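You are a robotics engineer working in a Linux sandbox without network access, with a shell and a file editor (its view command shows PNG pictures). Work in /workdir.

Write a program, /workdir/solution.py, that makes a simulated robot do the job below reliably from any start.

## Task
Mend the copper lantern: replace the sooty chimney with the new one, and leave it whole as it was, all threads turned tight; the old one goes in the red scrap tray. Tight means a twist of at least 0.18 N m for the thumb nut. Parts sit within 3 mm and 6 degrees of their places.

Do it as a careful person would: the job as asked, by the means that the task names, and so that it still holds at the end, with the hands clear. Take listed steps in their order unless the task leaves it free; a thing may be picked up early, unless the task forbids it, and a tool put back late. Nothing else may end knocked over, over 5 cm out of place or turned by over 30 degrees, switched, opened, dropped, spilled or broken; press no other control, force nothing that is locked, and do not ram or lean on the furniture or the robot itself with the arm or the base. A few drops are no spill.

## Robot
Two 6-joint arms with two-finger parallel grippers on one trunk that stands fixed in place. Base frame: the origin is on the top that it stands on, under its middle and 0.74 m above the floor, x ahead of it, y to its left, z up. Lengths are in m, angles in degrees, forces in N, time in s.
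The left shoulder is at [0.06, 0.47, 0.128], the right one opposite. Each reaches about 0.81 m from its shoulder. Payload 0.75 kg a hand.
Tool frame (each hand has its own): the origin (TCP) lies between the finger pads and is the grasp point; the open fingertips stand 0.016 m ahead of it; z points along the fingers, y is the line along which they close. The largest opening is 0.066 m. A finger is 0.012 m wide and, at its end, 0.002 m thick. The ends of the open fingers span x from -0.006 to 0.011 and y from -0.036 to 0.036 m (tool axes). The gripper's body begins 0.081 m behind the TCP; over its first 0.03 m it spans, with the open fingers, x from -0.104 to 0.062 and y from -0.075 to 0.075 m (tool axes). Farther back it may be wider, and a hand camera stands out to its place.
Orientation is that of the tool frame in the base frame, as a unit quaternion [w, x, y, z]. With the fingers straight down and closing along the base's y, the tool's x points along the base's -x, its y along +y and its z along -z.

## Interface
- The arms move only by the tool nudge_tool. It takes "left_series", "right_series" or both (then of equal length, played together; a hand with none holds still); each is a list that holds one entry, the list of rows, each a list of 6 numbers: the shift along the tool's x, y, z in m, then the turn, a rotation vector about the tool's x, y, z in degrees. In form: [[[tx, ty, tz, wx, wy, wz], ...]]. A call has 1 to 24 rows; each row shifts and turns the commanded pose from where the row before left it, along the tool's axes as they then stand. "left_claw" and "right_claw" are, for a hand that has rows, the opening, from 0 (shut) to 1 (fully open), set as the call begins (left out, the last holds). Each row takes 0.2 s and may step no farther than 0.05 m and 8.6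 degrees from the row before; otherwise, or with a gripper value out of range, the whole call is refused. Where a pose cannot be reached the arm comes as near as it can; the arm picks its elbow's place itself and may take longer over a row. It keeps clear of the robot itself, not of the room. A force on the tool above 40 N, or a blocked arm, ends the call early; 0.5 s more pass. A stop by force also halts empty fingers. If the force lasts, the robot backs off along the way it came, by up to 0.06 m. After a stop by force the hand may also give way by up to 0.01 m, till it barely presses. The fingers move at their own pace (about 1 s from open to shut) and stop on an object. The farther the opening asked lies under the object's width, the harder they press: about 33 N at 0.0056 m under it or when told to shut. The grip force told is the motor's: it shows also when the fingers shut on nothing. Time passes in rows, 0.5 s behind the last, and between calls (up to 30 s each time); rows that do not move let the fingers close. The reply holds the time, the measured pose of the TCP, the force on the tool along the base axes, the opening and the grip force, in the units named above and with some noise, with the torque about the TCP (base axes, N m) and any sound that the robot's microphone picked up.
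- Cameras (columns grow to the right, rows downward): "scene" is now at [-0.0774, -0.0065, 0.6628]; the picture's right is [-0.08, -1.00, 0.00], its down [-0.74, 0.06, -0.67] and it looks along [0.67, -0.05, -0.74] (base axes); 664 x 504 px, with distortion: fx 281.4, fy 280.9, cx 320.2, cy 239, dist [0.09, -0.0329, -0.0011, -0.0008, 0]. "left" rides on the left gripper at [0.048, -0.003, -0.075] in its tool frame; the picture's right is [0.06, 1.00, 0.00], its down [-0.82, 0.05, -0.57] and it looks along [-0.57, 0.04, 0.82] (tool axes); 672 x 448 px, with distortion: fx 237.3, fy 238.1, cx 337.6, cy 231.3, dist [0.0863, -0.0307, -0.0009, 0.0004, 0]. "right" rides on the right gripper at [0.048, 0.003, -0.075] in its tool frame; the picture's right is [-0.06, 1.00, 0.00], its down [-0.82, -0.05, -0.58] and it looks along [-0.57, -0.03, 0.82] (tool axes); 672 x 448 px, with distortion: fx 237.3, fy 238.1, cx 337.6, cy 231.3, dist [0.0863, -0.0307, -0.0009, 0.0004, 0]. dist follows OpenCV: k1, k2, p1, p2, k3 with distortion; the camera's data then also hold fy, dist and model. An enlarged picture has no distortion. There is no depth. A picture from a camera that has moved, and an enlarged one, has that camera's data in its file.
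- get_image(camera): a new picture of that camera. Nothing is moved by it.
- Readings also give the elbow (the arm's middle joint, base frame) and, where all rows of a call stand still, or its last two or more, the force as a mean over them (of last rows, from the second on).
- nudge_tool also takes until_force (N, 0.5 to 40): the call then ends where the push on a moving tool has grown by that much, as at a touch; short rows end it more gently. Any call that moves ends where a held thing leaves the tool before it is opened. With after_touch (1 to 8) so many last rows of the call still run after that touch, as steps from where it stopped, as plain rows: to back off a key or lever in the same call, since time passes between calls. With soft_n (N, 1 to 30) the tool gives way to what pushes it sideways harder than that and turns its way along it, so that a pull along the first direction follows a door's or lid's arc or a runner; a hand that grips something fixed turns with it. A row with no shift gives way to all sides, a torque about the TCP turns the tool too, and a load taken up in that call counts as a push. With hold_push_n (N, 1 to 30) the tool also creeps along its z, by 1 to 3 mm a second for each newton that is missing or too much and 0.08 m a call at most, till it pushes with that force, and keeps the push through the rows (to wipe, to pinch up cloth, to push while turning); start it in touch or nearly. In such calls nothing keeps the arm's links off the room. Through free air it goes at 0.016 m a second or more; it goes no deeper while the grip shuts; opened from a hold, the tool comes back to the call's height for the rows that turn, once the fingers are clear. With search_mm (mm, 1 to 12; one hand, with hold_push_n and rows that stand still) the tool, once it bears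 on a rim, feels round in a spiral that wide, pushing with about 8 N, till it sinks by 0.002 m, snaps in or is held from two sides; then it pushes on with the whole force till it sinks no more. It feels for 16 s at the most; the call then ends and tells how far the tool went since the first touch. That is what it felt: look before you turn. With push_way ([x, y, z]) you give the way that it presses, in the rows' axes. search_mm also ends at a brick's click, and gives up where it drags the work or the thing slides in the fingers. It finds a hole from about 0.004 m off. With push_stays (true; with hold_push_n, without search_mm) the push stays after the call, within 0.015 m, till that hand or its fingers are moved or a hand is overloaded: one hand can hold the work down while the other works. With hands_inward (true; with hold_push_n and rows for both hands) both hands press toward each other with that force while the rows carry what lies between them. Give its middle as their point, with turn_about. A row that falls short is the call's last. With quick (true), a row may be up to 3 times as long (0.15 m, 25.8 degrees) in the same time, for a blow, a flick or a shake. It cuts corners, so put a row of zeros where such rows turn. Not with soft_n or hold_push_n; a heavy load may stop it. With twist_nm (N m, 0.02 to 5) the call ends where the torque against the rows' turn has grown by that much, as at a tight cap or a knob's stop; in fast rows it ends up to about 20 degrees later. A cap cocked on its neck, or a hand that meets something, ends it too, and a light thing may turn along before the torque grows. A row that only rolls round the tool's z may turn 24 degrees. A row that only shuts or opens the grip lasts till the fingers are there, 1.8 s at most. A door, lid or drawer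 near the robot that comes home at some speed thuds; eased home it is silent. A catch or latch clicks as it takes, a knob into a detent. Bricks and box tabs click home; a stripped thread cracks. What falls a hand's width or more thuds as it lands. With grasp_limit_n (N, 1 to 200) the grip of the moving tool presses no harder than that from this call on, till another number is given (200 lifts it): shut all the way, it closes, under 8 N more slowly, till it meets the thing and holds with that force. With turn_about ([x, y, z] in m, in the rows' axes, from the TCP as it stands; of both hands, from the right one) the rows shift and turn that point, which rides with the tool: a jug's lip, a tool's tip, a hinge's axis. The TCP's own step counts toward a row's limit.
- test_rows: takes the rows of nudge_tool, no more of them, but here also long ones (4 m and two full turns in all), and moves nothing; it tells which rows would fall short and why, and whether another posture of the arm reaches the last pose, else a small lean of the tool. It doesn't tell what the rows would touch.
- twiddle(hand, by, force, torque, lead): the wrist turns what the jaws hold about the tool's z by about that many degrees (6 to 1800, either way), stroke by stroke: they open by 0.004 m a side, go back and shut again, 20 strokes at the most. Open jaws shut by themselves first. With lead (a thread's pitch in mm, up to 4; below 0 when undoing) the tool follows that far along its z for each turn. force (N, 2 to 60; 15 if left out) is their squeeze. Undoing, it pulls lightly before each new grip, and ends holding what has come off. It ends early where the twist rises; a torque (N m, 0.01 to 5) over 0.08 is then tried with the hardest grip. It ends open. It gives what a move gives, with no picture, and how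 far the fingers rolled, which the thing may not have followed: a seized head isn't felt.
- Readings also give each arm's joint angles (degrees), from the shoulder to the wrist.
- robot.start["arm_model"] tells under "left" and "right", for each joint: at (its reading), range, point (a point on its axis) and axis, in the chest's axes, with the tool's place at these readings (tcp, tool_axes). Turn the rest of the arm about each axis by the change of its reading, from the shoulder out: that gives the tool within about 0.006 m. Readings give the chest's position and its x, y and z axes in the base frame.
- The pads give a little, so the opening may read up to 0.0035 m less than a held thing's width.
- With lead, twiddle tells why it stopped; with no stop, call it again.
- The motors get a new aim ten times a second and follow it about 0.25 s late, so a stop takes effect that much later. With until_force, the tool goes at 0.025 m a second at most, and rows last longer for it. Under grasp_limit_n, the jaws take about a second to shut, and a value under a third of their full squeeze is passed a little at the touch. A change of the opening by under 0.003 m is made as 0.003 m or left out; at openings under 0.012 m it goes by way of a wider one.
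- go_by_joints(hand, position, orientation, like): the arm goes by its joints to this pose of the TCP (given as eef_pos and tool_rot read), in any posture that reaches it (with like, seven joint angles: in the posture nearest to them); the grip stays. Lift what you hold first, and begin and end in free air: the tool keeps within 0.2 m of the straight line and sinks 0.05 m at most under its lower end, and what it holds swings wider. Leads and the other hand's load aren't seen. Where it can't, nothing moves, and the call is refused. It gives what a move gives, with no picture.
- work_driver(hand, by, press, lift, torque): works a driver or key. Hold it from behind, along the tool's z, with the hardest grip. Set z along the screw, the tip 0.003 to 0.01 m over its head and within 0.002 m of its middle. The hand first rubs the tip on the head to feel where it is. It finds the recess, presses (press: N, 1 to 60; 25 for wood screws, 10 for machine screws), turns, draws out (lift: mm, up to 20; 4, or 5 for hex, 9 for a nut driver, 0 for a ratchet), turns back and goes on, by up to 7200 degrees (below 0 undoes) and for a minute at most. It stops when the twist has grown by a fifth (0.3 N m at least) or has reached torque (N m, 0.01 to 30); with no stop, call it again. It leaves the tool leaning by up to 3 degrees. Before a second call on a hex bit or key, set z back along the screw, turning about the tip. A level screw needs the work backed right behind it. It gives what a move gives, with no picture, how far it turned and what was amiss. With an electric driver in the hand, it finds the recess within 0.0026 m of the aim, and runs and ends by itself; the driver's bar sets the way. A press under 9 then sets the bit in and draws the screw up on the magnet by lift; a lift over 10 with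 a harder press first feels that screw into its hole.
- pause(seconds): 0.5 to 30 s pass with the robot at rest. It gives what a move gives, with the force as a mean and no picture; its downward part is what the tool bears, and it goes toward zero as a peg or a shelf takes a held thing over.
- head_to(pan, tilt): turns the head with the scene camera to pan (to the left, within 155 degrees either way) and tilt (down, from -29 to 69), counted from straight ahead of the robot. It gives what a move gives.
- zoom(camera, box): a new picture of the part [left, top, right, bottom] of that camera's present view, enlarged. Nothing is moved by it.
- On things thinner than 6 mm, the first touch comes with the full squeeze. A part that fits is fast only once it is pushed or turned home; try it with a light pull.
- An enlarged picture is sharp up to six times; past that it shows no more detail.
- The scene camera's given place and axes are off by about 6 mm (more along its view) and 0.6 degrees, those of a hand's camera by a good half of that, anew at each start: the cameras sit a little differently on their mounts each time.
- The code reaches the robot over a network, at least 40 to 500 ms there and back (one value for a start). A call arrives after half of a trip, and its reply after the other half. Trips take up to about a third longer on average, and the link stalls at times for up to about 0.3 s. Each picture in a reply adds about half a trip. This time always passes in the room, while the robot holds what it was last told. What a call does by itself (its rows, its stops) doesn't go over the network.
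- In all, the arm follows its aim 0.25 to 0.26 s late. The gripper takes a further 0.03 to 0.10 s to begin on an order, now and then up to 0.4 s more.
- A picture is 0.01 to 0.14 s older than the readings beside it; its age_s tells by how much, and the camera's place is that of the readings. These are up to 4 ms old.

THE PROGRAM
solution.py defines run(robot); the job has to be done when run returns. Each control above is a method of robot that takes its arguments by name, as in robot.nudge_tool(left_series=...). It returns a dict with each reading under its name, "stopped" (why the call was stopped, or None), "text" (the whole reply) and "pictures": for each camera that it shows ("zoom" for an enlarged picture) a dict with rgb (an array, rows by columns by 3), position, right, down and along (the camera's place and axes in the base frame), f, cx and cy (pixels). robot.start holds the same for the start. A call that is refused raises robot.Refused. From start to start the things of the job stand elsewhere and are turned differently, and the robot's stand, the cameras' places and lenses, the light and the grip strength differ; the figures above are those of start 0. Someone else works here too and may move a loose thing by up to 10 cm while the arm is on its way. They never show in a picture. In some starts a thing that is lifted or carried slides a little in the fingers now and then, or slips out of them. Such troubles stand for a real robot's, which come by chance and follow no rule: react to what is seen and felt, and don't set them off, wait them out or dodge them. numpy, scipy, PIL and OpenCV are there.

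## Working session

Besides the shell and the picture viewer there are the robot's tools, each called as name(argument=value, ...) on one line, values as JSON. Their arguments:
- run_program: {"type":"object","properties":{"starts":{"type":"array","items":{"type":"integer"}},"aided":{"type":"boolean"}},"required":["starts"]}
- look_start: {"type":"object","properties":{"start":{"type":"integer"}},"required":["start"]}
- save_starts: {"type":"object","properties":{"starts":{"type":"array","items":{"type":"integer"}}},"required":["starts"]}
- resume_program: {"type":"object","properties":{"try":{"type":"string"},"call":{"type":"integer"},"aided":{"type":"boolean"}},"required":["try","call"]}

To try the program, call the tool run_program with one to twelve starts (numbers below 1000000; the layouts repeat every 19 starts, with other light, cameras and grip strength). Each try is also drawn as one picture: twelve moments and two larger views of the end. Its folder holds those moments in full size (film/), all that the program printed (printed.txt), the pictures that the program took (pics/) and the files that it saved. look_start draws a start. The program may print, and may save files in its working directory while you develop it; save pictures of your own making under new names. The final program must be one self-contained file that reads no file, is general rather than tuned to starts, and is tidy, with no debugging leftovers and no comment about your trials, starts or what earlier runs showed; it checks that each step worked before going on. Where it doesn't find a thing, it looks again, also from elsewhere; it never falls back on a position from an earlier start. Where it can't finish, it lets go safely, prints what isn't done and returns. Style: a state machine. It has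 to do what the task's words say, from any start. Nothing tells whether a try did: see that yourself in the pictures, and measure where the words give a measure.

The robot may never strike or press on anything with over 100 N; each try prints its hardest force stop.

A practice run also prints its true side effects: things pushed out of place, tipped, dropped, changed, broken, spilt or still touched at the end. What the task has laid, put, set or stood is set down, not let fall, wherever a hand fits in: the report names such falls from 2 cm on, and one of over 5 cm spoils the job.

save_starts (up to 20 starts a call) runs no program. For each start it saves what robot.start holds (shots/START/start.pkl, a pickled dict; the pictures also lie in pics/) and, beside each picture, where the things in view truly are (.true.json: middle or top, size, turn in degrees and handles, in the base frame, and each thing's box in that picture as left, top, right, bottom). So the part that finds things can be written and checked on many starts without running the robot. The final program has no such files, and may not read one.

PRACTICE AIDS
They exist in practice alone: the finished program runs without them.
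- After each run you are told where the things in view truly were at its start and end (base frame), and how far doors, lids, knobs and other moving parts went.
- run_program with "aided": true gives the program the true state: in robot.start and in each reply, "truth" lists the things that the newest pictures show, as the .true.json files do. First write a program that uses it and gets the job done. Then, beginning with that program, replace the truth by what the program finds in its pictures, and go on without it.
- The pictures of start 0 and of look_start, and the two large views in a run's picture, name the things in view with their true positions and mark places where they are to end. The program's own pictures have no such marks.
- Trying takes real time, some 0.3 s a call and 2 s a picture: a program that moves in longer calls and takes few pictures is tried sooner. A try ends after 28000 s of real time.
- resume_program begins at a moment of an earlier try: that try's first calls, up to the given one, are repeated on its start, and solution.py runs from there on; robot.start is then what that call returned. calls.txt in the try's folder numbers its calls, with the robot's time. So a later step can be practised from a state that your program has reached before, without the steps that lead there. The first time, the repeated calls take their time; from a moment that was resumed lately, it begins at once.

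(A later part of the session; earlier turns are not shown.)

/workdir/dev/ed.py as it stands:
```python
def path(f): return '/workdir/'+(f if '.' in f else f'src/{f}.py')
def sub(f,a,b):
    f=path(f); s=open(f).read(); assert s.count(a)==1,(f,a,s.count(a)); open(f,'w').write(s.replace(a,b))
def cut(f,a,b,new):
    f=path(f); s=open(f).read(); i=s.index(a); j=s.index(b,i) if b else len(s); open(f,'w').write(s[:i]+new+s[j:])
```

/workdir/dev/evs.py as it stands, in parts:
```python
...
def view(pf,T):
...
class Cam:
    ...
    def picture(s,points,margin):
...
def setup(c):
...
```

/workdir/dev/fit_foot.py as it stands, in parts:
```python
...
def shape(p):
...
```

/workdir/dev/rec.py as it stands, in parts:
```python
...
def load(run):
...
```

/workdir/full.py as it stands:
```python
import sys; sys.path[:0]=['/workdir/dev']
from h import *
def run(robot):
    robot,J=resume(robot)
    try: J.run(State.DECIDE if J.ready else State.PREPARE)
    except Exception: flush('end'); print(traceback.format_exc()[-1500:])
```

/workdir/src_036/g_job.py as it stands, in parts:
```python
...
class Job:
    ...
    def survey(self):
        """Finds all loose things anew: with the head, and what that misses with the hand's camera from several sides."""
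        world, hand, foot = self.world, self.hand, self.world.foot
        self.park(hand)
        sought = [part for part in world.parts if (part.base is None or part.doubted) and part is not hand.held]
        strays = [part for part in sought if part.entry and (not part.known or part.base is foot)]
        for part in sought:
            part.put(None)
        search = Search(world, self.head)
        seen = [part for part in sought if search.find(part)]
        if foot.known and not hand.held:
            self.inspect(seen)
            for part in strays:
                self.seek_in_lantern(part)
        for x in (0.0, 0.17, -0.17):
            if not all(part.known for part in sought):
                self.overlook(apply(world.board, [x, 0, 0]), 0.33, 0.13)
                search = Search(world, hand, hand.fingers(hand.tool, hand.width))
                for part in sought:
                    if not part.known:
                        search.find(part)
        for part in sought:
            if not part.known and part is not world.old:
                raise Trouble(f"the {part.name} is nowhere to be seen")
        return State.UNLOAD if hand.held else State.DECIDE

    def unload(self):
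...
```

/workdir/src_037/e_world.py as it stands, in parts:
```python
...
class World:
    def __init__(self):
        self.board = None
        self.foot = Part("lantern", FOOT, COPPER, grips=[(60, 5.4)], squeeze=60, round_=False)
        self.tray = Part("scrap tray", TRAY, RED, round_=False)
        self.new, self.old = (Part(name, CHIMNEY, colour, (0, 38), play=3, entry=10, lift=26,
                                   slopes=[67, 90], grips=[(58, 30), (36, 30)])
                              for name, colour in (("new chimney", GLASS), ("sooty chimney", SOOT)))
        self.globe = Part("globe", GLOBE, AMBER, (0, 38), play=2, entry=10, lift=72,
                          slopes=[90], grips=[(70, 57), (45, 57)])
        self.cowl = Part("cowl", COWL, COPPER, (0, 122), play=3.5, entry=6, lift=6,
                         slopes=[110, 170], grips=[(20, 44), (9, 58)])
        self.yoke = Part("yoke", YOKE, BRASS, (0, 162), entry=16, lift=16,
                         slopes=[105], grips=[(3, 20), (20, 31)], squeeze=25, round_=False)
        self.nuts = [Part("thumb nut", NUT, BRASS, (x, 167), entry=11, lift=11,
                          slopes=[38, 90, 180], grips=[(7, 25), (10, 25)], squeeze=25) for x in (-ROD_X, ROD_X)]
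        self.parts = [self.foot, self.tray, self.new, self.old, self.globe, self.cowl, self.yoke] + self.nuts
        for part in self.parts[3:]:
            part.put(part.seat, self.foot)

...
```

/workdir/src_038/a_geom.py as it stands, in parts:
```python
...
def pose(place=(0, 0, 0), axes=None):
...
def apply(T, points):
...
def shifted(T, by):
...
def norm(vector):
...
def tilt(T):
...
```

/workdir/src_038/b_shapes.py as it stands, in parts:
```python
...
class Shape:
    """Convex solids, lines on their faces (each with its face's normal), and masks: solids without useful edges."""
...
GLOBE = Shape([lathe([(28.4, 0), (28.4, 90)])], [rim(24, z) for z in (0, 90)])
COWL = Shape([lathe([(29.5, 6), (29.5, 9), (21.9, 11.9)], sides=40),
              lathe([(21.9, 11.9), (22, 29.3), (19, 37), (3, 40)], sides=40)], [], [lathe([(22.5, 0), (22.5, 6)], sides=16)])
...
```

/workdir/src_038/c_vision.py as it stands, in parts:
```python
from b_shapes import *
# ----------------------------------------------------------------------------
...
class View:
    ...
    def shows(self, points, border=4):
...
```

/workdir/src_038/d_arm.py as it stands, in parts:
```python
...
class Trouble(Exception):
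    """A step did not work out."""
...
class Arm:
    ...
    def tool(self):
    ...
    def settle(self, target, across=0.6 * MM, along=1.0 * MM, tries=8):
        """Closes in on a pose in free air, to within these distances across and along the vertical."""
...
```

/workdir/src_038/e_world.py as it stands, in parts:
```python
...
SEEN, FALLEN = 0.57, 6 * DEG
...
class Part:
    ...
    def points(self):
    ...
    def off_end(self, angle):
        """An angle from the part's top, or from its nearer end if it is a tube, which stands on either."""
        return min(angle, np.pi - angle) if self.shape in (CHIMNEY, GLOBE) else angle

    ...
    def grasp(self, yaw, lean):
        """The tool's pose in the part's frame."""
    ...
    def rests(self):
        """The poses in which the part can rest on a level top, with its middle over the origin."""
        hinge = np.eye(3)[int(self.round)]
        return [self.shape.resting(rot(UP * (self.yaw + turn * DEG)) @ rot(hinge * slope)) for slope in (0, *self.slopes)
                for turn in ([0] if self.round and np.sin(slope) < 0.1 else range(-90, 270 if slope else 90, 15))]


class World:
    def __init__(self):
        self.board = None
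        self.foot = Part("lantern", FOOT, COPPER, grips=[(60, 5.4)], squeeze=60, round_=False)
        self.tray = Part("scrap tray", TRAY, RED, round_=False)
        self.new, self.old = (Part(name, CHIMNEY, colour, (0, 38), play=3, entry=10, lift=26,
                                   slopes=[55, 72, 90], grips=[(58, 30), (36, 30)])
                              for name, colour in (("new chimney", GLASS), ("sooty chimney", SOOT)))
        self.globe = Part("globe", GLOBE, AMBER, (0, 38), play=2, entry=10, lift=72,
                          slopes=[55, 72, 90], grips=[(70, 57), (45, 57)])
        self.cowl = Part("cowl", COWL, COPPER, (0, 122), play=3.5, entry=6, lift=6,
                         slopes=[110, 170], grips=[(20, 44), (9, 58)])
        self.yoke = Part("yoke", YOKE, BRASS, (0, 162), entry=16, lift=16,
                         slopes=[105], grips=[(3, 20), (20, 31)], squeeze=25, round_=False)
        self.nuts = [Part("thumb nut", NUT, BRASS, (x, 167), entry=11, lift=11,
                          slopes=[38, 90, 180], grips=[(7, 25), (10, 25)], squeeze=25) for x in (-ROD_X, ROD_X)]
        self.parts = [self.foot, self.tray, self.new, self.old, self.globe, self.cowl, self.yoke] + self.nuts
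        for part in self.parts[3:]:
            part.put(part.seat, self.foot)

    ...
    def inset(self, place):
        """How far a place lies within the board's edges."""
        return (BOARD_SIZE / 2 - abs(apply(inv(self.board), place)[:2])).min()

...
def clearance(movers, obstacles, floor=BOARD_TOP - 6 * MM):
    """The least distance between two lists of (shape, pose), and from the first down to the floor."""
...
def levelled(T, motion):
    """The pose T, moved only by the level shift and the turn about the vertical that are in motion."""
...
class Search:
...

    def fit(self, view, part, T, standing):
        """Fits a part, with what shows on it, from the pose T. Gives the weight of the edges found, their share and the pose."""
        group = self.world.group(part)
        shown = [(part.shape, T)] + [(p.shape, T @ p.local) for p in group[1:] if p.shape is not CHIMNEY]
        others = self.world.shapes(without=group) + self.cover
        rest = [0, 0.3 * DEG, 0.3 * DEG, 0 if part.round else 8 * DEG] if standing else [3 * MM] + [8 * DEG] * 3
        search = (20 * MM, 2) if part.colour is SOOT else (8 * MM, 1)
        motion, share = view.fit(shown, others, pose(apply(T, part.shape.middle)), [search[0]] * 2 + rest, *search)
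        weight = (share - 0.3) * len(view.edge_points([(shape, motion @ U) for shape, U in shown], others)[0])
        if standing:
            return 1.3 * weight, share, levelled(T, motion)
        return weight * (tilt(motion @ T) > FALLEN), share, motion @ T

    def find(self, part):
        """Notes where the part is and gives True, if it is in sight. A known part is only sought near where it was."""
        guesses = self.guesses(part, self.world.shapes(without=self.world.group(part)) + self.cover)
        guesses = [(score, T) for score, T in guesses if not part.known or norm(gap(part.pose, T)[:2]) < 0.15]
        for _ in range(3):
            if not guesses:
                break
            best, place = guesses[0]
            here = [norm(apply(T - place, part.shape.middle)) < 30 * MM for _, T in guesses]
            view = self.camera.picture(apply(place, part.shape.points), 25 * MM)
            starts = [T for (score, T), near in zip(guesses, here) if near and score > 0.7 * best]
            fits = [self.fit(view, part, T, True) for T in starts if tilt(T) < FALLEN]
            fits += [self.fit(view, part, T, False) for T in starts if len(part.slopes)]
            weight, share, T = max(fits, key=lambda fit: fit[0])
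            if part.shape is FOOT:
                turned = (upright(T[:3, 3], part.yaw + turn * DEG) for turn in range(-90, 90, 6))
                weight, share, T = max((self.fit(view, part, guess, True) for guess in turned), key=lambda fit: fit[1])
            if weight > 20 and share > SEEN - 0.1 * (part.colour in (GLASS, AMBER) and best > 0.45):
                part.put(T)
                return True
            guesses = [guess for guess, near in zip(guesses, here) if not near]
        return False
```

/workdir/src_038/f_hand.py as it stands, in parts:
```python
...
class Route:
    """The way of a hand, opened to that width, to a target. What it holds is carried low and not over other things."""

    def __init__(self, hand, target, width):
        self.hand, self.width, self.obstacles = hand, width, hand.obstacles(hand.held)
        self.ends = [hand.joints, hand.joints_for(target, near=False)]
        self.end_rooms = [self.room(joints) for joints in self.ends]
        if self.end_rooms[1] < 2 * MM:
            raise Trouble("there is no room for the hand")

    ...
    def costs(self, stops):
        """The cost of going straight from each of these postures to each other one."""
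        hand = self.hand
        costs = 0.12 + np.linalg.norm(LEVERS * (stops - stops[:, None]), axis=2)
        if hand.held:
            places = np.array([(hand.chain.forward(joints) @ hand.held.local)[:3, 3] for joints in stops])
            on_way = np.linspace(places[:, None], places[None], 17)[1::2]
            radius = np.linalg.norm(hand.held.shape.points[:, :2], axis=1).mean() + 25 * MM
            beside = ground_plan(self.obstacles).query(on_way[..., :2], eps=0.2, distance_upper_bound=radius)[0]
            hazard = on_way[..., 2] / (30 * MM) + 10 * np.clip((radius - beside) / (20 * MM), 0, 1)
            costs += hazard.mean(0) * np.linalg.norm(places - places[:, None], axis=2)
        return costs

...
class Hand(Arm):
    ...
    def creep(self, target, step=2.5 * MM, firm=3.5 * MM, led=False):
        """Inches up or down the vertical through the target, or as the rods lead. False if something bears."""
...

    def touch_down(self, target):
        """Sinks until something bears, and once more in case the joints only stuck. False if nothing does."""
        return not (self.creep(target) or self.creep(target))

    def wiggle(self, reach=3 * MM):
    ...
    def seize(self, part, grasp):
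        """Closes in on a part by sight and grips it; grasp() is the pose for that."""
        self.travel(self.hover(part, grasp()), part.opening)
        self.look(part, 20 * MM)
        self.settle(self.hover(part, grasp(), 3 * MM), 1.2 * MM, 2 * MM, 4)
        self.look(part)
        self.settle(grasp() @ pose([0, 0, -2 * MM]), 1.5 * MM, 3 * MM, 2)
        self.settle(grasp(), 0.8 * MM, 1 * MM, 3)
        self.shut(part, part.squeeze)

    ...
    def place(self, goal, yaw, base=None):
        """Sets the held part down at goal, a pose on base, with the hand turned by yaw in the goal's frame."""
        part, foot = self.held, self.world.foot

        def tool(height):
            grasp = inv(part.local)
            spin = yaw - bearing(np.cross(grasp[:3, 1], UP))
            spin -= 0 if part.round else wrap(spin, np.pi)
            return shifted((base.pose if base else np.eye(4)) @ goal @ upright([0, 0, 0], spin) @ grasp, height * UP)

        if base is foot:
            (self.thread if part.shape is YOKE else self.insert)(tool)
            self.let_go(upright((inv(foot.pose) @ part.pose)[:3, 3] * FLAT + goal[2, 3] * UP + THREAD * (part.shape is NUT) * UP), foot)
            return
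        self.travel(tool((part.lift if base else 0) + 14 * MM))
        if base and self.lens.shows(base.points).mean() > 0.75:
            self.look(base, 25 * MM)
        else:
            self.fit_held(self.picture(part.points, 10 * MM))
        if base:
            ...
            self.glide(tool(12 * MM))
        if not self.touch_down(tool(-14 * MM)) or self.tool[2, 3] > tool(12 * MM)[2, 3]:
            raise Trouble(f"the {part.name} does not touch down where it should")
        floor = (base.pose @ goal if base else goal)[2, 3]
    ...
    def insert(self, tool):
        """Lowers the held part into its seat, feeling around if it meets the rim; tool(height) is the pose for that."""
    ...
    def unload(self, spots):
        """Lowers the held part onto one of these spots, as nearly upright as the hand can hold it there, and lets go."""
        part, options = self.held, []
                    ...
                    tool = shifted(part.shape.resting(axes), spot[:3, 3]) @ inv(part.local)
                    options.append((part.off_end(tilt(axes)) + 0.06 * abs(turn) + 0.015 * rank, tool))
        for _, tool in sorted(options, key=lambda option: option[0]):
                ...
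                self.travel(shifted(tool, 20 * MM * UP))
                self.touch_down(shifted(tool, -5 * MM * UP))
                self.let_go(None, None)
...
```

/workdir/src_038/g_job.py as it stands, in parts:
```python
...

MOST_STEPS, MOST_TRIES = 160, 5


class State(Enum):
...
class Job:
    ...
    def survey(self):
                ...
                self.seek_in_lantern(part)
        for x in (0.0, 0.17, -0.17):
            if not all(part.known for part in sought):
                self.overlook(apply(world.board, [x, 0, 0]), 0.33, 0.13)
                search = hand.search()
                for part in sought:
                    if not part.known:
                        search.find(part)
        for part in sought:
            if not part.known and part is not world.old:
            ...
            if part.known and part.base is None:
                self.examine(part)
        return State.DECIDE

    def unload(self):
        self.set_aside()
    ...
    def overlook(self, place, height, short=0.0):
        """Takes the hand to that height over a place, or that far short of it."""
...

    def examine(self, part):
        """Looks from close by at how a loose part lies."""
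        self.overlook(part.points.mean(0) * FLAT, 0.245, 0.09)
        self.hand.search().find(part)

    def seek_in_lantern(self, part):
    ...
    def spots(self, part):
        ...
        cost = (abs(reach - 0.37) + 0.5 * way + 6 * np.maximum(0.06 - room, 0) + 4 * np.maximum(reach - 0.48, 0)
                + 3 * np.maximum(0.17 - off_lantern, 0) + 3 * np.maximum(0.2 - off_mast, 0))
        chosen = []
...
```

View /workdir/v/a.png

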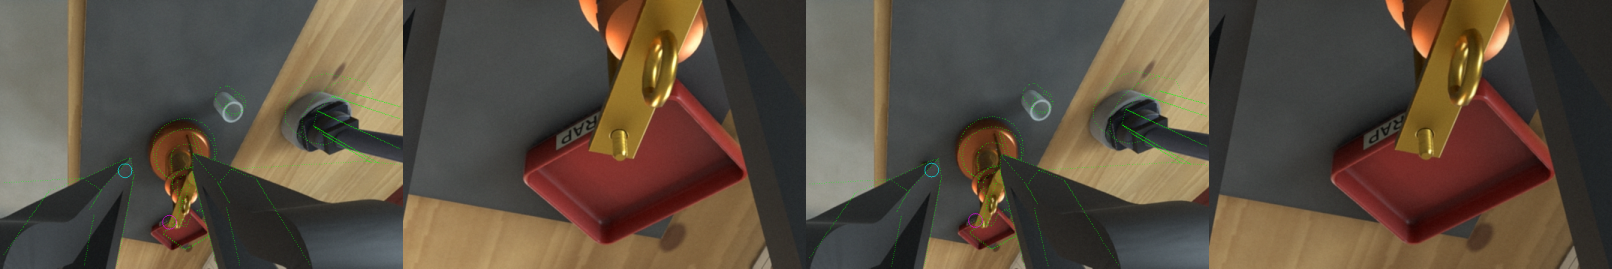

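```bash
cd /workdir; python - <<'EOF'
import sys; sys.path.insert(0,'dev')
from ed import *
sub('g_job','''        for x in (0.0, 0.17, -0.17):
            if not all(part.known for part in sought):
                self.overlook(apply(world.board, [x, 0, 0]), 0.33, 0.13)
                search = hand.search()
                for part in sought:
                    if not part.known:
                        search.find(part)
''','''        self.confirm([part for part in seen if part.base is None and (part in strays or part.fallen)])
        for place in OUTLOOKS:
            if not all(part.known for part in sought):
                self.overlook(apply(world.board, place), 0.33, 0.13)
                search = hand.search()
                self.confirm([part for part in sought if not part.known and search.find(part) and part.entry])
''')
sub('g_job','''        if hand.held:
            return State.UNLOAD
        for part in strays:
            if part.known and part.base is None:
                self.examine(part)
        return State.DECIDE
''','''        return State.UNLOAD if hand.held else State.DECIDE
''')
sub('g_job','''        self.examine(part)
        if not part.fallen:
            return State.DECIDE
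''','''        self.confirm([part])
        if not part.known:
            raise Trouble(f"the {part.name} is not where it seemed to lie")
        if not part.fallen:
            return State.DECIDE
''')
sub('g_job','''    def examine(self, part):
        """Looks from close by at how a loose part lies."""
        self.overlook(part.points.mean(0) * FLAT, 0.245, 0.09)
        self.hand.search().find(part)
''','''    def confirm(self, parts):
        """Looks from close by at how these loose parts lie, and forgets any that only seemed to be lying there."""
        for part in [] if self.hand.held else parts:
            for short in (0.09, 0.0):
                self.overlook(part.points.mean(0) * FLAT, 0.245, short)
                if self.hand.search().find(part) or not part.fallen:
                    break
            else:
                part.put(None)
''')
sub('g_job','MOST_STEPS, MOST_TRIES = 160, 5\n','MOST_STEPS, MOST_TRIES = 160, 5\nOUTLOOKS = [(0, 0, 0), (0.17, -0.12, 0), (0.17, 0.12, 0), (-0.17, 0, 0)]\n')
sub('e_world','''        return (BOARD_SIZE / 2 - abs(apply(inv(self.board), place)[:2])).min()''','''        return (BOARD_SIZE / 2 - abs(apply(inv(self.board), place)[..., :2])).min(-1)''')
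sub('e_world','''        if standing:
            return 1.3 * weight, share, levelled(T, motion)
        return weight * (tilt(motion @ T) > FALLEN), share, motion @ T
''','''        if standing or tilt(T) < FALLEN and not self.propped(part, motion @ T, others):
            return 1.3 * weight, share, levelled(T, motion)
        return weight * (tilt(motion @ T) > FALLEN), share, motion @ T

    def propped(self, part, T, others):
        """Whether a part in that pose is tipped up, with another thing or the board's edge there to rest on."""
        on_edge = abs(self.world.inset(T[:3, 3])) < 0.8 * part.shape.radius
        return tilt(T) > FALLEN and (tilt(T) > 3 * FALLEN or on_edge or clearance([(part.shape, T)], others, -FAR * 2) < 4 * MM)
''')
sub('f_hand','''            hazard = on_way[..., 2] / (30 * MM) + 10 * np.clip((radius - beside) / (20 * MM), 0, 1)
''','''            hazard = (on_way[..., 2] / (30 * MM) + 10 * np.clip((radius - beside) / (20 * MM), 0, 1)
                      + 7 * np.clip(1 - hand.world.inset(on_way) / (60 * MM), 0, 1.5))
''')
sub('f_hand','What it holds is carried low and not over other things.','What it holds is carried low, over bare board.')
sub('f_hand','''        """Lowers the held part onto one of these spots, as nearly upright as the hand can hold it there, and lets go."""''','''        """Lowers the held part onto one of these spots, nearly upright or else as it will rest on the way there, and lets go."""''')
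sub('f_hand','''                    options.append((part.off_end(tilt(axes)) + 0.06''','''                    unrest = min(abs(part.off_end(tilt(axes)) - slope) + slope / 2 for slope in (0, *part.slopes))
                    options.append((unrest + 0.06''')
sub('g_job','+ 3 * np.maximum(0.2 - off_mast, 0))','+ 3 * np.maximum(0.2 - off_mast, 0) + np.maximum(0.08 - world.inset(places), 0))')
EOF
grep -B12 "does not touch down" runs/038_start39/dbg.txt | cut -c1-140 | tail -12; grep -B3 "left the tool" runs/038_start39/dbg.txt | cut -c1-140 | head -4;  grep -B9 "does not come off" runs/038_start35/dbg.txt | cut -c1-150; grep -B5 "globe is not where" runs/038_start57/dbg.txt runs/038_start27/dbg.txt -h | cut -c1-130; grep -B3 "is out of reach" runs/038_start57/dbg.txt | cut -c1-130
```

```text
KEEP 299
===== SET_ASIDE 435.7 cpu 66
PLACE cowl [ 414. -154.   10.] None yaw 0
  #301 439.2 r sweep/spoil 7 [ 365.1 -149.4  229.4] lag [ 0.4  0.6  2.2 -0.1 -0.8 -0.2] F [-2.7 -2.5 -3.7] Tz 0.08 w 43.3
  #302 441.4 r sweep/spoil 8 [ 414.4 -152.    60.2] lag [ 0.5 -0.1  1.2 -0.1 -0.6  0.4] F [0.5 0.7 1.7] Tz -0.08 w 43.3
    travel 1.3 s
  #304 442.6 r touch_down/creep 2 [ 419.4 -151.5   59.7] lag [ 0.2  0.4  1.2  0.1 -0.   0.2] F [-5.  -3.2 -0.7] Tz -0.05 w 43.3
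  #305 443.5 r touch_down/creep 2 [ 419.1 -152.1   59.6] lag [-0.3  1.5  0.2 -0.2  0.   0.1] F [ 2.4  3.3 -2.1] Tz -0.02 w 43.3
  #306 444.5 r touch_down/creep 2 [ 419.  -152.1   59.7] lag [-0.3  1.5  0.2 -0.3  0.1  0. ] F [-0.3 -0.1 -1.7] Tz -0.02 w 43.3
  #307 445.5 r touch_down/creep 2 [ 418.7 -152.3   59.8] lag [-0.3  1.6  0.3 -0.3  0.   0. ] F [ 0.7  1.3 -2.4] Tz -0.04 w 43.3
  #308 446.4 r touch_down/creep 2 [ 418.7 -152.2   59.8] lag [-0.3  1.5  0.3 -0.3  0.1  0. ] F [-0.2  0.  -2. ] Tz 0.01 w 43.3
SET_ASIDE: the cowl does not touch down where it should
  #226 343.3 r seize/settle 2 [263.2 -72.4 187.7] lag [ 0.2  0.5  1.  -0.3 -0.2 -0.6] F [-3.2 -6.4 -1.9] Tz 0.06 w 32.9
  #227 344.4 r seize/settle 2 [263.1 -72.4 190.7] lag [ 0.2  2.   0.6 -0.2  0.2 -0.7] F [ 0.2  2.6 -1.4] Tz 0.06 w 32.9
  #228 345.7 r shut/relax 4 [263.3 -72.5 191.7] lag [-0.1  1.1  0.3 -0.1  0.1 -0.3] F [0.6 0.8 0.1] Tz 0.02 w 19.2
  #229 347.3 r draw_off/creep 2 [262.5 -73.5 195.8] lag [0. 0. 0. 0. 0. 0.] F [-0.9 -2.6 -0.7] Tz 0.02 w 5.6 stopped in row 2 (right hand): 
      fit 57 279 0.78 [-0.  -0.4 -0.2 -0.1 -0.1  0.1]
      fit 57 246 0.77 [ 0.   0.   0.2  0.  -0.   0. ]
      true [254 -70 155] t0 [255 -71 100] t0
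    look lantern [255.9 -73.   10. ] 49.3 dq [-0.5  0.7  0.1 -1.1  0. ] held [ 3.1 -0.1 40.4] [ 0.6 -0. ] to seat [0.3 1.1 2.1]
  #270 453.6 r draw_off/creep 2 [257.1 -68.9 172. ] lag [ 0.2  0.3  0.1 -0.1  0.2 -0.3] F [-0.4  0.8  7. ] Tz 0.06 w 42.5
  #271 454.8 r draw_off/creep 2 [257.2 -68.6 171.9] lag [-0.3  0.1 -0.1  0.   0.2 -0.3] F [2.  2.  9.6] Tz 0.11 w 42.5
  #272 455.9 r let_go/relax 2 [257.2 -68.6 172. ] lag [-0.1  1.   0.5 -0.1  0.1  0. ] F [ 0.6 -1.  -0.6] Tz 0.02 w 42.5
  #273 457.3 r release/relax 2 [257.  -68.5 172. ] lag [-0.1  1.   0.4  0.   0.2  0. ] F [-1.7 -1.6 -0.8] Tz 0.01 w 56.6
  #274 459.2 r glide/spoil 6 [257.2 -69.2 207.9] lag [ 0.1  0.2  1.4 -0.1 -0.4 -0.2] F [-2.2 -5.4 -3.1] Tz 0.07 w 56.6
TAKE_OFF: the cowl does not come off
  #795 1340.0 r sweep/spoil 7 [ 245.4 -306.3  128.8] lag [ 0.2  0.   0.2 -0.  -0.2  0.4] F [0.6 0.7 2.8] Tz -0.12 w 65.8
    travel 0.0 s
      fit 190 310 0.25 [-17.7 -11.1  -8.2   0.1   0.1   1.5]
      true [ 221 -327   55] t180 [245 -77 100] t0
    look globe [ 243.2 -307.5   10. ] 15.7 dq [-0.6  0.7  2.5 -0.5 -1.4]
PUT_ON: the globe is not where it was
--
    travel 0.1 s
      fit 84 258 0.49 [ 0.7  1.3 -0.6  1.1 -1.1 -2. ]
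      true [ 346 -187   39] t90 [264 -81 100] t0
    look globe [ 350.5 -222.9   35.9] 24.9 dq [-0.3  0.3 -4.3 -2.7 -2.7]
GATHER globe lean 30 w 0.0659
STAND_UP: the globe is not where it was
      true [342 -66  17] t180 [245 -78 100] t0
    look thumb nut [338.5 -60.8  27.1] 170.8 dq [-0.4  0.4  2.5 -0.4 -1.5]
GATHER thumb nut lean 33 w 0.0381
STAND_UP: a pose is out of reach
```

```bash
cd /workdir; grep -B19 "does not come off" runs/038_start35/dbg.txt | head -10 | cut -c1-130; python - <<'EOF'
import sys; sys.path.insert(0,'dev')
from ed import *
sub('f_hand','''    def touch_down(self, target):
        """Sinks until something bears, and once more in case the joints only stuck. False if nothing does."""
        return not (self.creep(target) or self.creep(target))
''','''    def touch_down(self, rest):
        """Sinks until something bears, and once more in case the joints only stuck. True if that is about at the pose rest."""
        low = shifted(rest, -14 * MM * UP)
        self.creep(shifted(rest, 6 * MM * UP), firm=8 * MM)
        return not (self.creep(low) or self.creep(low)) and self.tool[2, 3] < rest[2, 3] + 12 * MM
''')
sub('f_hand','if not self.touch_down(tool(-14 * MM)) or self.tool[2, 3] > tool(12 * MM)[2, 3]:','if not self.touch_down(tool(0)):')
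sub('f_hand','self.touch_down(shifted(tool, -5 * MM * UP))','self.touch_down(tool)')
sub('f_hand','self.settle(grasp(), 0.8 * MM, 1 * MM, 3)','self.settle(grasp(), 0.8 * MM, 1 * MM, 5)')
EOF
cd dev;  OMP_NUM_THREADS=1 OPENBLAS_NUM_THREADS=1 python evs.py set38 hand | cut -c1-140;  OMP_NUM_THREADS=1 python evs.py set37 cowl,yoke | cut -c1-140
```

```text
      fit 56 258 0.77 [ 0.1  0.2  0.3 -0.1  0.1 -0.2]
      fit 56 240 0.88 [-0.2 -0.  -0.2  0.5 -0.2  0.6]
      true [255 -71 152] t0 [255 -71 100] t0
    look cowl [256.3 -73.3 132. ] 49.2 dq [-0.5  0.7  0.  -1.   0. ] local [0. 0. 0.] 0.0
  #264 447.0 r glide/spoil 4 [258.  -70.1 168.5] lag [ 0.2  0.4  0.  -0.   0.4  0.3] F [-0.6  0.4  2. ] Tz -0.07 w 57.3
  #265 448.1 r seize/settle 2 [257.7 -70.1 165.9] lag [ 0.2  1.5  0.  -0.1  0.3  0.5] F [ 2.3  4.9 -0.1] Tz -0.02 w 57.3
  #266 449.6 r shut/relax 4 [257.1 -69.8 165.9] lag [-0.1  0.9  0.8  0.1 -0.2  0.1] F [1.8 1.  0. ] Tz 0.03 w 42.9
  #267 450.8 r draw_off/creep 2 [257.  -69.9 172.4] lag [-0.   1.6  0.8  0.   0.3  0.1] F [ 0.5 -0.9 -3.2] Tz 0.03 w 42.9
  #268 451.9 r draw_off/creep 2 [257.3 -69.7 174.4] lag [ 0.2  1.7  0.9 -0.2  0.1  0.1] F [ 0.2 -1.1 -3.9] Tz -0.01 w 42.5
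      fit 57 218 0.89 [-0.9  0.5 -6.5  0.4 -0.1  0.1]
#44# 8s25 o79 hand sooty chimney none [([346, -176, 25], 90)]
#72# 8s27 o82 hand globe absent got 69 true 90 d 36 dz 12
#73# 8s27 o83 hand globe absent got 74 true 90 d 43 dz 13
#76# 8s27 o117 hand new chimney none [([180, -62, 46], 0)] (was found)
#86# 8s28 o28 hand thumb nut absent got 89 true 0 d 184 dz 5
#87# 8s28 o34 hand thumb nut absent got 88 true 0 d 185 dz 5
#90# 8s28 o56 hand thumb nut absent got 86 true 0 d 186 dz 6
#94# 8s28 o82 hand thumb nut absent got 80 true 0 d 180 dz 4
#96# 8s28 o84 hand thumb nut wrong got 24 true 0 d 7 dz 7
#99# 8s28 o97 hand thumb nut absent got 82 true 0 d 189 dz 5
#101# 8s28 o99 hand thumb nut wrong got 25 true 0 d 7 dz 8
#220# 8s57 o36 hand thumb nut wrong got 0 true 180 d 6 dz 1
#221# 8s57 o37 hand thumb nut wrong got 0 true 180 d 7 dz 0
cowl hand {'ok': 14} cpu 4.0 4.8
globe hand {'absent': 2, 'ok': 7} cpu 7.0 11.3
new chimney hand {'ok': 25, 'none': 1} cpu 1.6 3.3
sooty chimney hand {'ok': 9, 'none': 1} cpu 3.8 6.8
thumb nut hand {'ok': 22, 'absent': 5, 'wrong': 4} cpu 3.4 6.2
yoke hand {'ok': 8} cpu 0.6 0.8
#88# 7s13 o59 head cowl wrong got 0 true 12 d 12 dz -4
#131# 7s18 o59 head yoke wrong got 103 true 0 d 5 dz -10
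#152# 7s18 o166 head cowl wrong got 0 true 10 d 5 dz -4
cowl hand {'ok': 8} cpu 2.0 4.0
cowl head {'ok': 8, 'wrong': 2} cpu 2.8 3.0
yoke hand {'ok': 6} cpu 0.6 0.7
yoke head {'ok': 11, 'wrong': 1} cpu 0.9 1.5
```

```bash
cd /workdir/dev; OMP_NUM_THREADS=1 python evs.py set38 '#44#,#72#,#73#,#76#,#96#,#220#' | head -1; grep -h "FIND hand o3[67] thumb" ../runs/038_start57/dbg.txt;  grep -h "FIND hand o84 thumb" ../runs/038_start28/dbg.txt
```

```text
#44# 8s25 o79 hand sooty chimney none [([346, -176, 25], 90)]
FIND hand o36 thumb nut True [337 -62  19] t177 true [ 205 -108  184] t0 [342 -66  17] t180
FIND hand o37 thumb nut True [337 -62  18] t177 true [ 205 -108  184] t0 [342 -66  17] t180
FIND hand o84 thumb nut True [341  64  20] t58 true [ 211 -297   23] t90 [ 389 -101   18] t0
```

View /workdir/v/a.png

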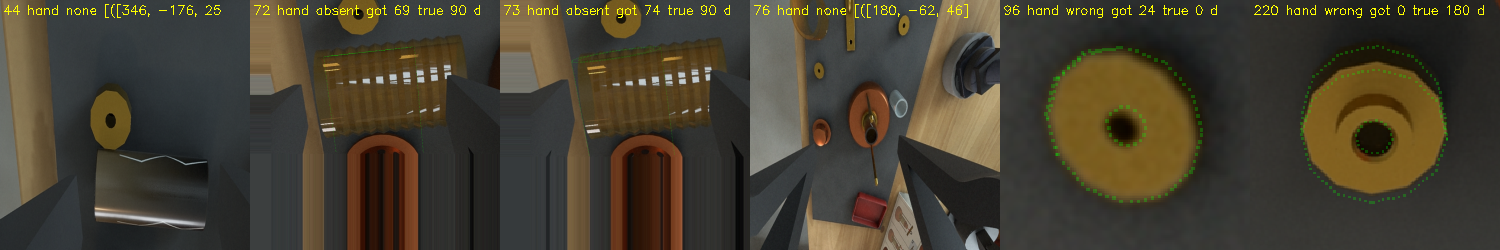

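```bash
cd /workdir; python - <<'EOF'
import sys; sys.path.insert(0,'dev')
from ed import *
sub('e_world','''        if standing or tilt(T) < FALLEN and not self.propped(part, motion @ T, others):
            return 1.3 * weight, share, levelled(T, motion)
        return weight * (tilt(motion @ T) > FALLEN), share, motion @ T
''','''        if standing or tilt(T) < FALLEN and not self.propped(part, motion @ T, others):
            return weight * (1.3 if standing else 0.8), share, levelled(T, motion)
        unrest = min(abs(part.slopes - tilt(motion @ T)).min(), 17 * DEG)
        return weight * (1 - unrest) * (tilt(motion @ T) > FALLEN), share, motion @ T
''')
sub('e_world','''        """Fits a part, with what shows on it, from the pose T. Gives the weight of the edges found, their share and the pose."""''','''        """Fits a part, with what shows on it, from the pose T.

        Gives the weight of the edges found, which is less for an unlikely pose, their share, and the pose.
        """''')
sub('e_world','slopes=[55, 72, 90], grips=[(58','slopes=[90], grips=[(58')
sub('e_world','slopes=[55, 72, 90], grips=[(70','slopes=[90], grips=[(70')
sub('e_world','return min(angle, np.pi - angle) if self.shape in (CHIMNEY, GLOBE) else angle','return min(angle, np.pi - angle) if self.shape in TUBES else angle')
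sub('e_world','''        """The poses in which the part can rest on a level top, with its middle over the origin."""
        hinge = np.eye(3)[int(self.round)]
''','''        """The poses in which the part can rest on a level top, a tube also leaning, with its middle over the origin."""
        hinge, slopes = np.eye(3)[int(self.round)], [0, *self.slopes] + [55 * DEG, 72 * DEG] * (self.shape in TUBES)
''')
sub('e_world','for slope in (0, *self.slopes)\n','for slope in slopes\n')
sub('b_shapes','COWL = Shape(','TUBES = CHIMNEY, GLOBE\nCOWL = Shape(')
EOF
cd dev; export OMP_NUM_THREADS=1 OPENBLAS_NUM_THREADS=1; python evs.py set38 hand | grep '^#' | cut -c1-140;  python evs.py set37 hand | grep '^#'| cut -c1-140
```

```text
#44# 8s25 o79 hand sooty chimney none [([346, -176, 25], 90)]
#72# 8s27 o82 hand globe absent got 69 true 90 d 36 dz 12
#76# 8s27 o117 hand new chimney none [([180, -62, 46], 0)] (was found)
#86# 8s28 o28 hand thumb nut absent got 89 true 0 d 184 dz 5
#87# 8s28 o34 hand thumb nut none [([220, -107, 184], 0), ([389, -101, 18], 0)] (was found)
#88# 8s28 o35 hand thumb nut wrong got 24 true 0 d 7 dz 7
#89# 8s28 o42 hand thumb nut wrong got 25 true 0 d 7 dz 8
#90# 8s28 o56 hand thumb nut none [([220, -107, 184], 0), ([389, -101, 18], 0)]
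#96# 8s28 o84 hand thumb nut wrong got 24 true 0 d 7 dz 7
#99# 8s28 o97 hand thumb nut wrong got 23 true 0 d 7 dz 3
#101# 8s28 o99 hand thumb nut wrong got 25 true 0 d 7 dz 8
#102# 8s28 o100 hand thumb nut wrong got 25 true 0 d 6 dz 7
#40# 7s11 o273 hand sooty chimney wrong got 75 true 90 d 4 dz 6
```

```bash
cd /workdir; python - <<'EOF'
import sys; sys.path.insert(0,'dev')
from ed import *
sub('e_world','''        rest = [0, 0.3 * DEG, 0.3 * DEG, 0 if part.round else 8 * DEG] if standing else [3 * MM] + [8 * DEG] * 3
        search = (20 * MM, 2) if part.colour is SOOT else (8 * MM, 1)
        motion, share = view.fit(shown, others, pose(apply(T, part.shape.middle)), [search[0]] * 2 + rest, *search)
''','''        turns = [0.3 * DEG, 0.3 * DEG, 0 if part.round else 8 * DEG] if standing else [8 * DEG] * 3
        search, tries = (20 * MM, 2) if part.colour is SOOT else (8 * MM, 1)
        spread = [search, search, 4 * MM if part.entry else 0] + turns
        motion, share = view.fit(shown, others, pose(apply(T, part.shape.middle)), spread, search, tries)
''')
sub('e_world','''        guesses = [(score, T) for score, T in guesses if not part.known or norm(gap(part.pose, T)[:2]) < 0.15]
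''','''        if part.known:
            guesses = [(score, T) for score, T in guesses if norm(gap(part.pose, T)[:2]) < 0.15] + [(0.25, part.pose)] * part.fallen
''')
EOF
cd dev; export OMP_NUM_THREADS=1 OPENBLAS_NUM_THREADS=1; python evs.py set38 hand nut,cowl,yoke | grep '^#' | cut -c1-140;  python evs.py set37 hand nut,cowl,yoke | grep '^#'| cut -c1-140;  python evs.py set38 '#88#,#89#,#99#' >/dev/null
```

```text
#86# 8s28 o28 hand thumb nut absent got 89 true 0 d 185 dz 4
#87# 8s28 o34 hand thumb nut none [([220, -107, 184], 0), ([389, -101, 18], 0)] (was found)
#89# 8s28 o42 hand thumb nut wrong got 25 true 0 d 6 dz -4
#90# 8s28 o56 hand thumb nut none [([220, -107, 184], 0), ([389, -101, 18], 0)]
#94# 8s28 o82 hand thumb nut absent got 75 true 0 d 189 dz 6
#96# 8s28 o84 hand thumb nut wrong got 25 true 0 d 6 dz 7
#99# 8s28 o97 hand thumb nut wrong got 22 true 0 d 7 dz 7
#102# 8s28 o100 hand thumb nut wrong got 25 true 0 d 7 dz 7
#58# 7s11 o393 hand thumb nut wrong got 0 true 180 d 1 dz -0
#80# 7s12 o134 hand cowl absent got 113 true 110 d 1228 dz 746
#126# 7s18 o27 hand thumb nut wrong got 0 true 180 d 6 dz -0
#127# 7s18 o28 hand thumb nut wrong got 0 true 180 d 4 dz -0
#139# 7s18 o90 hand thumb nut wrong got 0 true 180 d 2 dz -0
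#150# 7s18 o144 hand thumb nut wrong got 0 true 180 d 2 dz -0
```

```bash
cd /workdir; python - <<'EOF'
import sys; sys.path.insert(0,'dev')
from ed import *
s=open('src/e_world.py').read()
a=s.index('    def fit(self, view, part, T, standing)'); b=s.index('    def propped')
s=s[:a]+s[a:b].replace('standing','level').replace('spread, search, tries)','spread, search, tries + 3 * (level and part.round))').replace('from the pose T.\n','from the pose T, keeping it level or not.\n')+s[b:]
open('src/e_world.py','w').write(s)
sub('e_world','for T in starts if tilt(T) < FALLEN]','for T in starts if np.sin(tilt(T)) < 0.001]')
EOF
cd dev; export OMP_NUM_THREADS=1 OPENBLAS_NUM_THREADS=1; python evs.py set37 nut | grep '^#'| cut -c1-140; python evs.py set38 nut | grep '^#' | cut -c1-140
```

```text
#153# 7s18 o168 head thumb nut wrong got 38 true 8 d 2 dz -1
#158# 7s18 o194 head thumb nut wrong got 37 true 8 d 2 dz -2
#86# 8s28 o28 hand thumb nut absent got 89 true 0 d 185 dz 4
#87# 8s28 o34 hand thumb nut none [([220, -107, 184], 0), ([389, -101, 18], 0)] (was found)
#89# 8s28 o42 hand thumb nut wrong got 25 true 0 d 6 dz -4
#90# 8s28 o56 hand thumb nut none [([220, -107, 184], 0), ([389, -101, 18], 0)]
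#93# 8s28 o77 head thumb nut none [([211, -297, 23], 90), ([389, -101, 18], 0)]
#94# 8s28 o82 hand thumb nut absent got 75 true 0 d 189 dz 6
#96# 8s28 o84 hand thumb nut wrong got 25 true 0 d 6 dz 7
#98# 8s28 o92 head thumb nut none [([329, -222, 18], 0), ([389, -101, 18], 0)]
#99# 8s28 o97 hand thumb nut wrong got 22 true 0 d 7 dz 7
#102# 8s28 o100 hand thumb nut wrong got 25 true 0 d 7 dz 7
#145# 8s35 o108 hand thumb nut wrong got 180 true 0 d 2 dz -0
#229# 8s57 o86 head thumb nut wrong got 180 true 0 d 3 dz -0
#243# 8s57 o170 head thumb nut wrong got 180 true 0 d 2 dz 1
```

```bash
cd /workdir/dev; export OMP_NUM_THREADS=1; python evs.py set38 '#145#,#229#,#243#,#89#,#99#,#221#' >/dev/null; cat > nutq.py <<'EOF'
"""Upright against upside-down fits of flat nuts."""
from evs import *
def one(c):
    W,part,cam,S,others=setup(c); out=[]
    for p,t in c['T']:
        if p[2]>25 or p[2]<0 or 5<t<175: continue
        P=apply(pose(p*MM*FLAT+.01*UP),NUT.points)
        if any(s is NUT and norm((T[:3,3]-p*MM)[:2])<.022 for s,T in others): continue
        G=[(s,T) for s,T in S.guesses(part,others) if np.sin(tilt(T))<.001 and norm((T[:3,3]-p*MM)[:2])<.03]
        if not G or not any(view(pf,c['pose']).shows(apply(G[0][1],NUT.points),25).all() for pf in c['close']): continue
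        v=cam.picture(apply(G[0][1],NUT.points),.025); F=[S.fit(v,part,T,True) for s,T in G]
        b=[max([f for f in F if (f[2][2,2]>0)==u],key=lambda f:f[0],default=(0,0,None)) for u in(True,False)]
        out.append((c['cam'],t,b,v,others,c['run'],c['k']))
    return out
if __name__=='__main__':
    from multiprocessing import Pool
    C=[c for n in(37,38) for c in pickle.load(open(f'/workdir/v/set{n}.pkl','rb')) if 'nut' in c['name']]
    R=sum(Pool(2).map(one,C),[])
    for cam in('hand','head'):
        for t in(0,180):
            X=[r for r in R if r[0]==cam and abs(r[1]-t)<9]
            print(cam,t,len(X),'ratio down/up',np.sort([r[2][1][0]/max(r[2][0][0],1) for r in X]).round(2)[[0,1,2,len(X)//2,-3,-2,-1]],'share diff',np.sort([r[2][1][1]-r[2][0][1] for r in X]).round(2)[[0,1,2,len(X)//2,-3,-2,-1]])
EOF
python nutq.py
```

```text
hand 0 29 ratio down/up [0.49 0.51 0.51 0.6  0.8  0.93 1.1 ] share diff [-0.37 -0.37 -0.37 -0.32 -0.26 -0.22 -0.11]
hand 180 16 ratio down/up [1.08 1.09 1.11 1.2  1.33 1.36 1.44] share diff [-0.13 -0.13 -0.12 -0.08 -0.04 -0.03 -0.01]
head 0 94 ratio down/up [0.   0.57 0.57 0.72 1.   1.03 1.03] share diff [-0.86 -0.37 -0.37 -0.3  -0.18 -0.17 -0.17]
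head 180 19 ratio down/up [1.24 1.24 1.41 1.45 1.55 1.64 1.64] share diff [-0.07 -0.07 -0.02  0.01  0.03  0.03  0.04]
```

View /workdir/v/a.png

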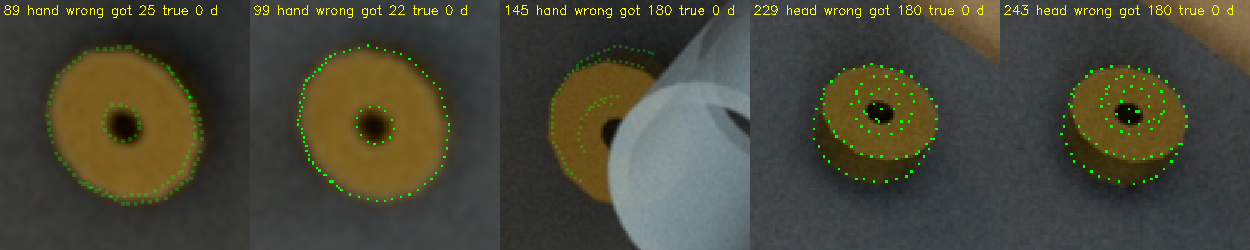

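```bash
cd /workdir; python - <<'EOF'
import sys; sys.path.insert(0,'dev')
from ed import *
sub('e_world','weight = (share - 0.3) *','weight = (share - 0.35) *')
sub('e_world','if weight > 20 and','if weight > 17 and')
EOF
export OMP_NUM_THREADS=1; (python dev/mk.py 0 | tail -1 > /tmp/m0.txt &); python dev/mk.py 4 | tail -1; sleep 25; cat /tmp/m0.txt; rm -f *.st; cp full.py solution.py; rm -rf src_039; cp -r src src_039
```

```text
4 calls 626 moves 14 leans ['30', '55'] cpu 87 
0 calls 623 moves 14 leans ['20', '75'] cpu 90 
```

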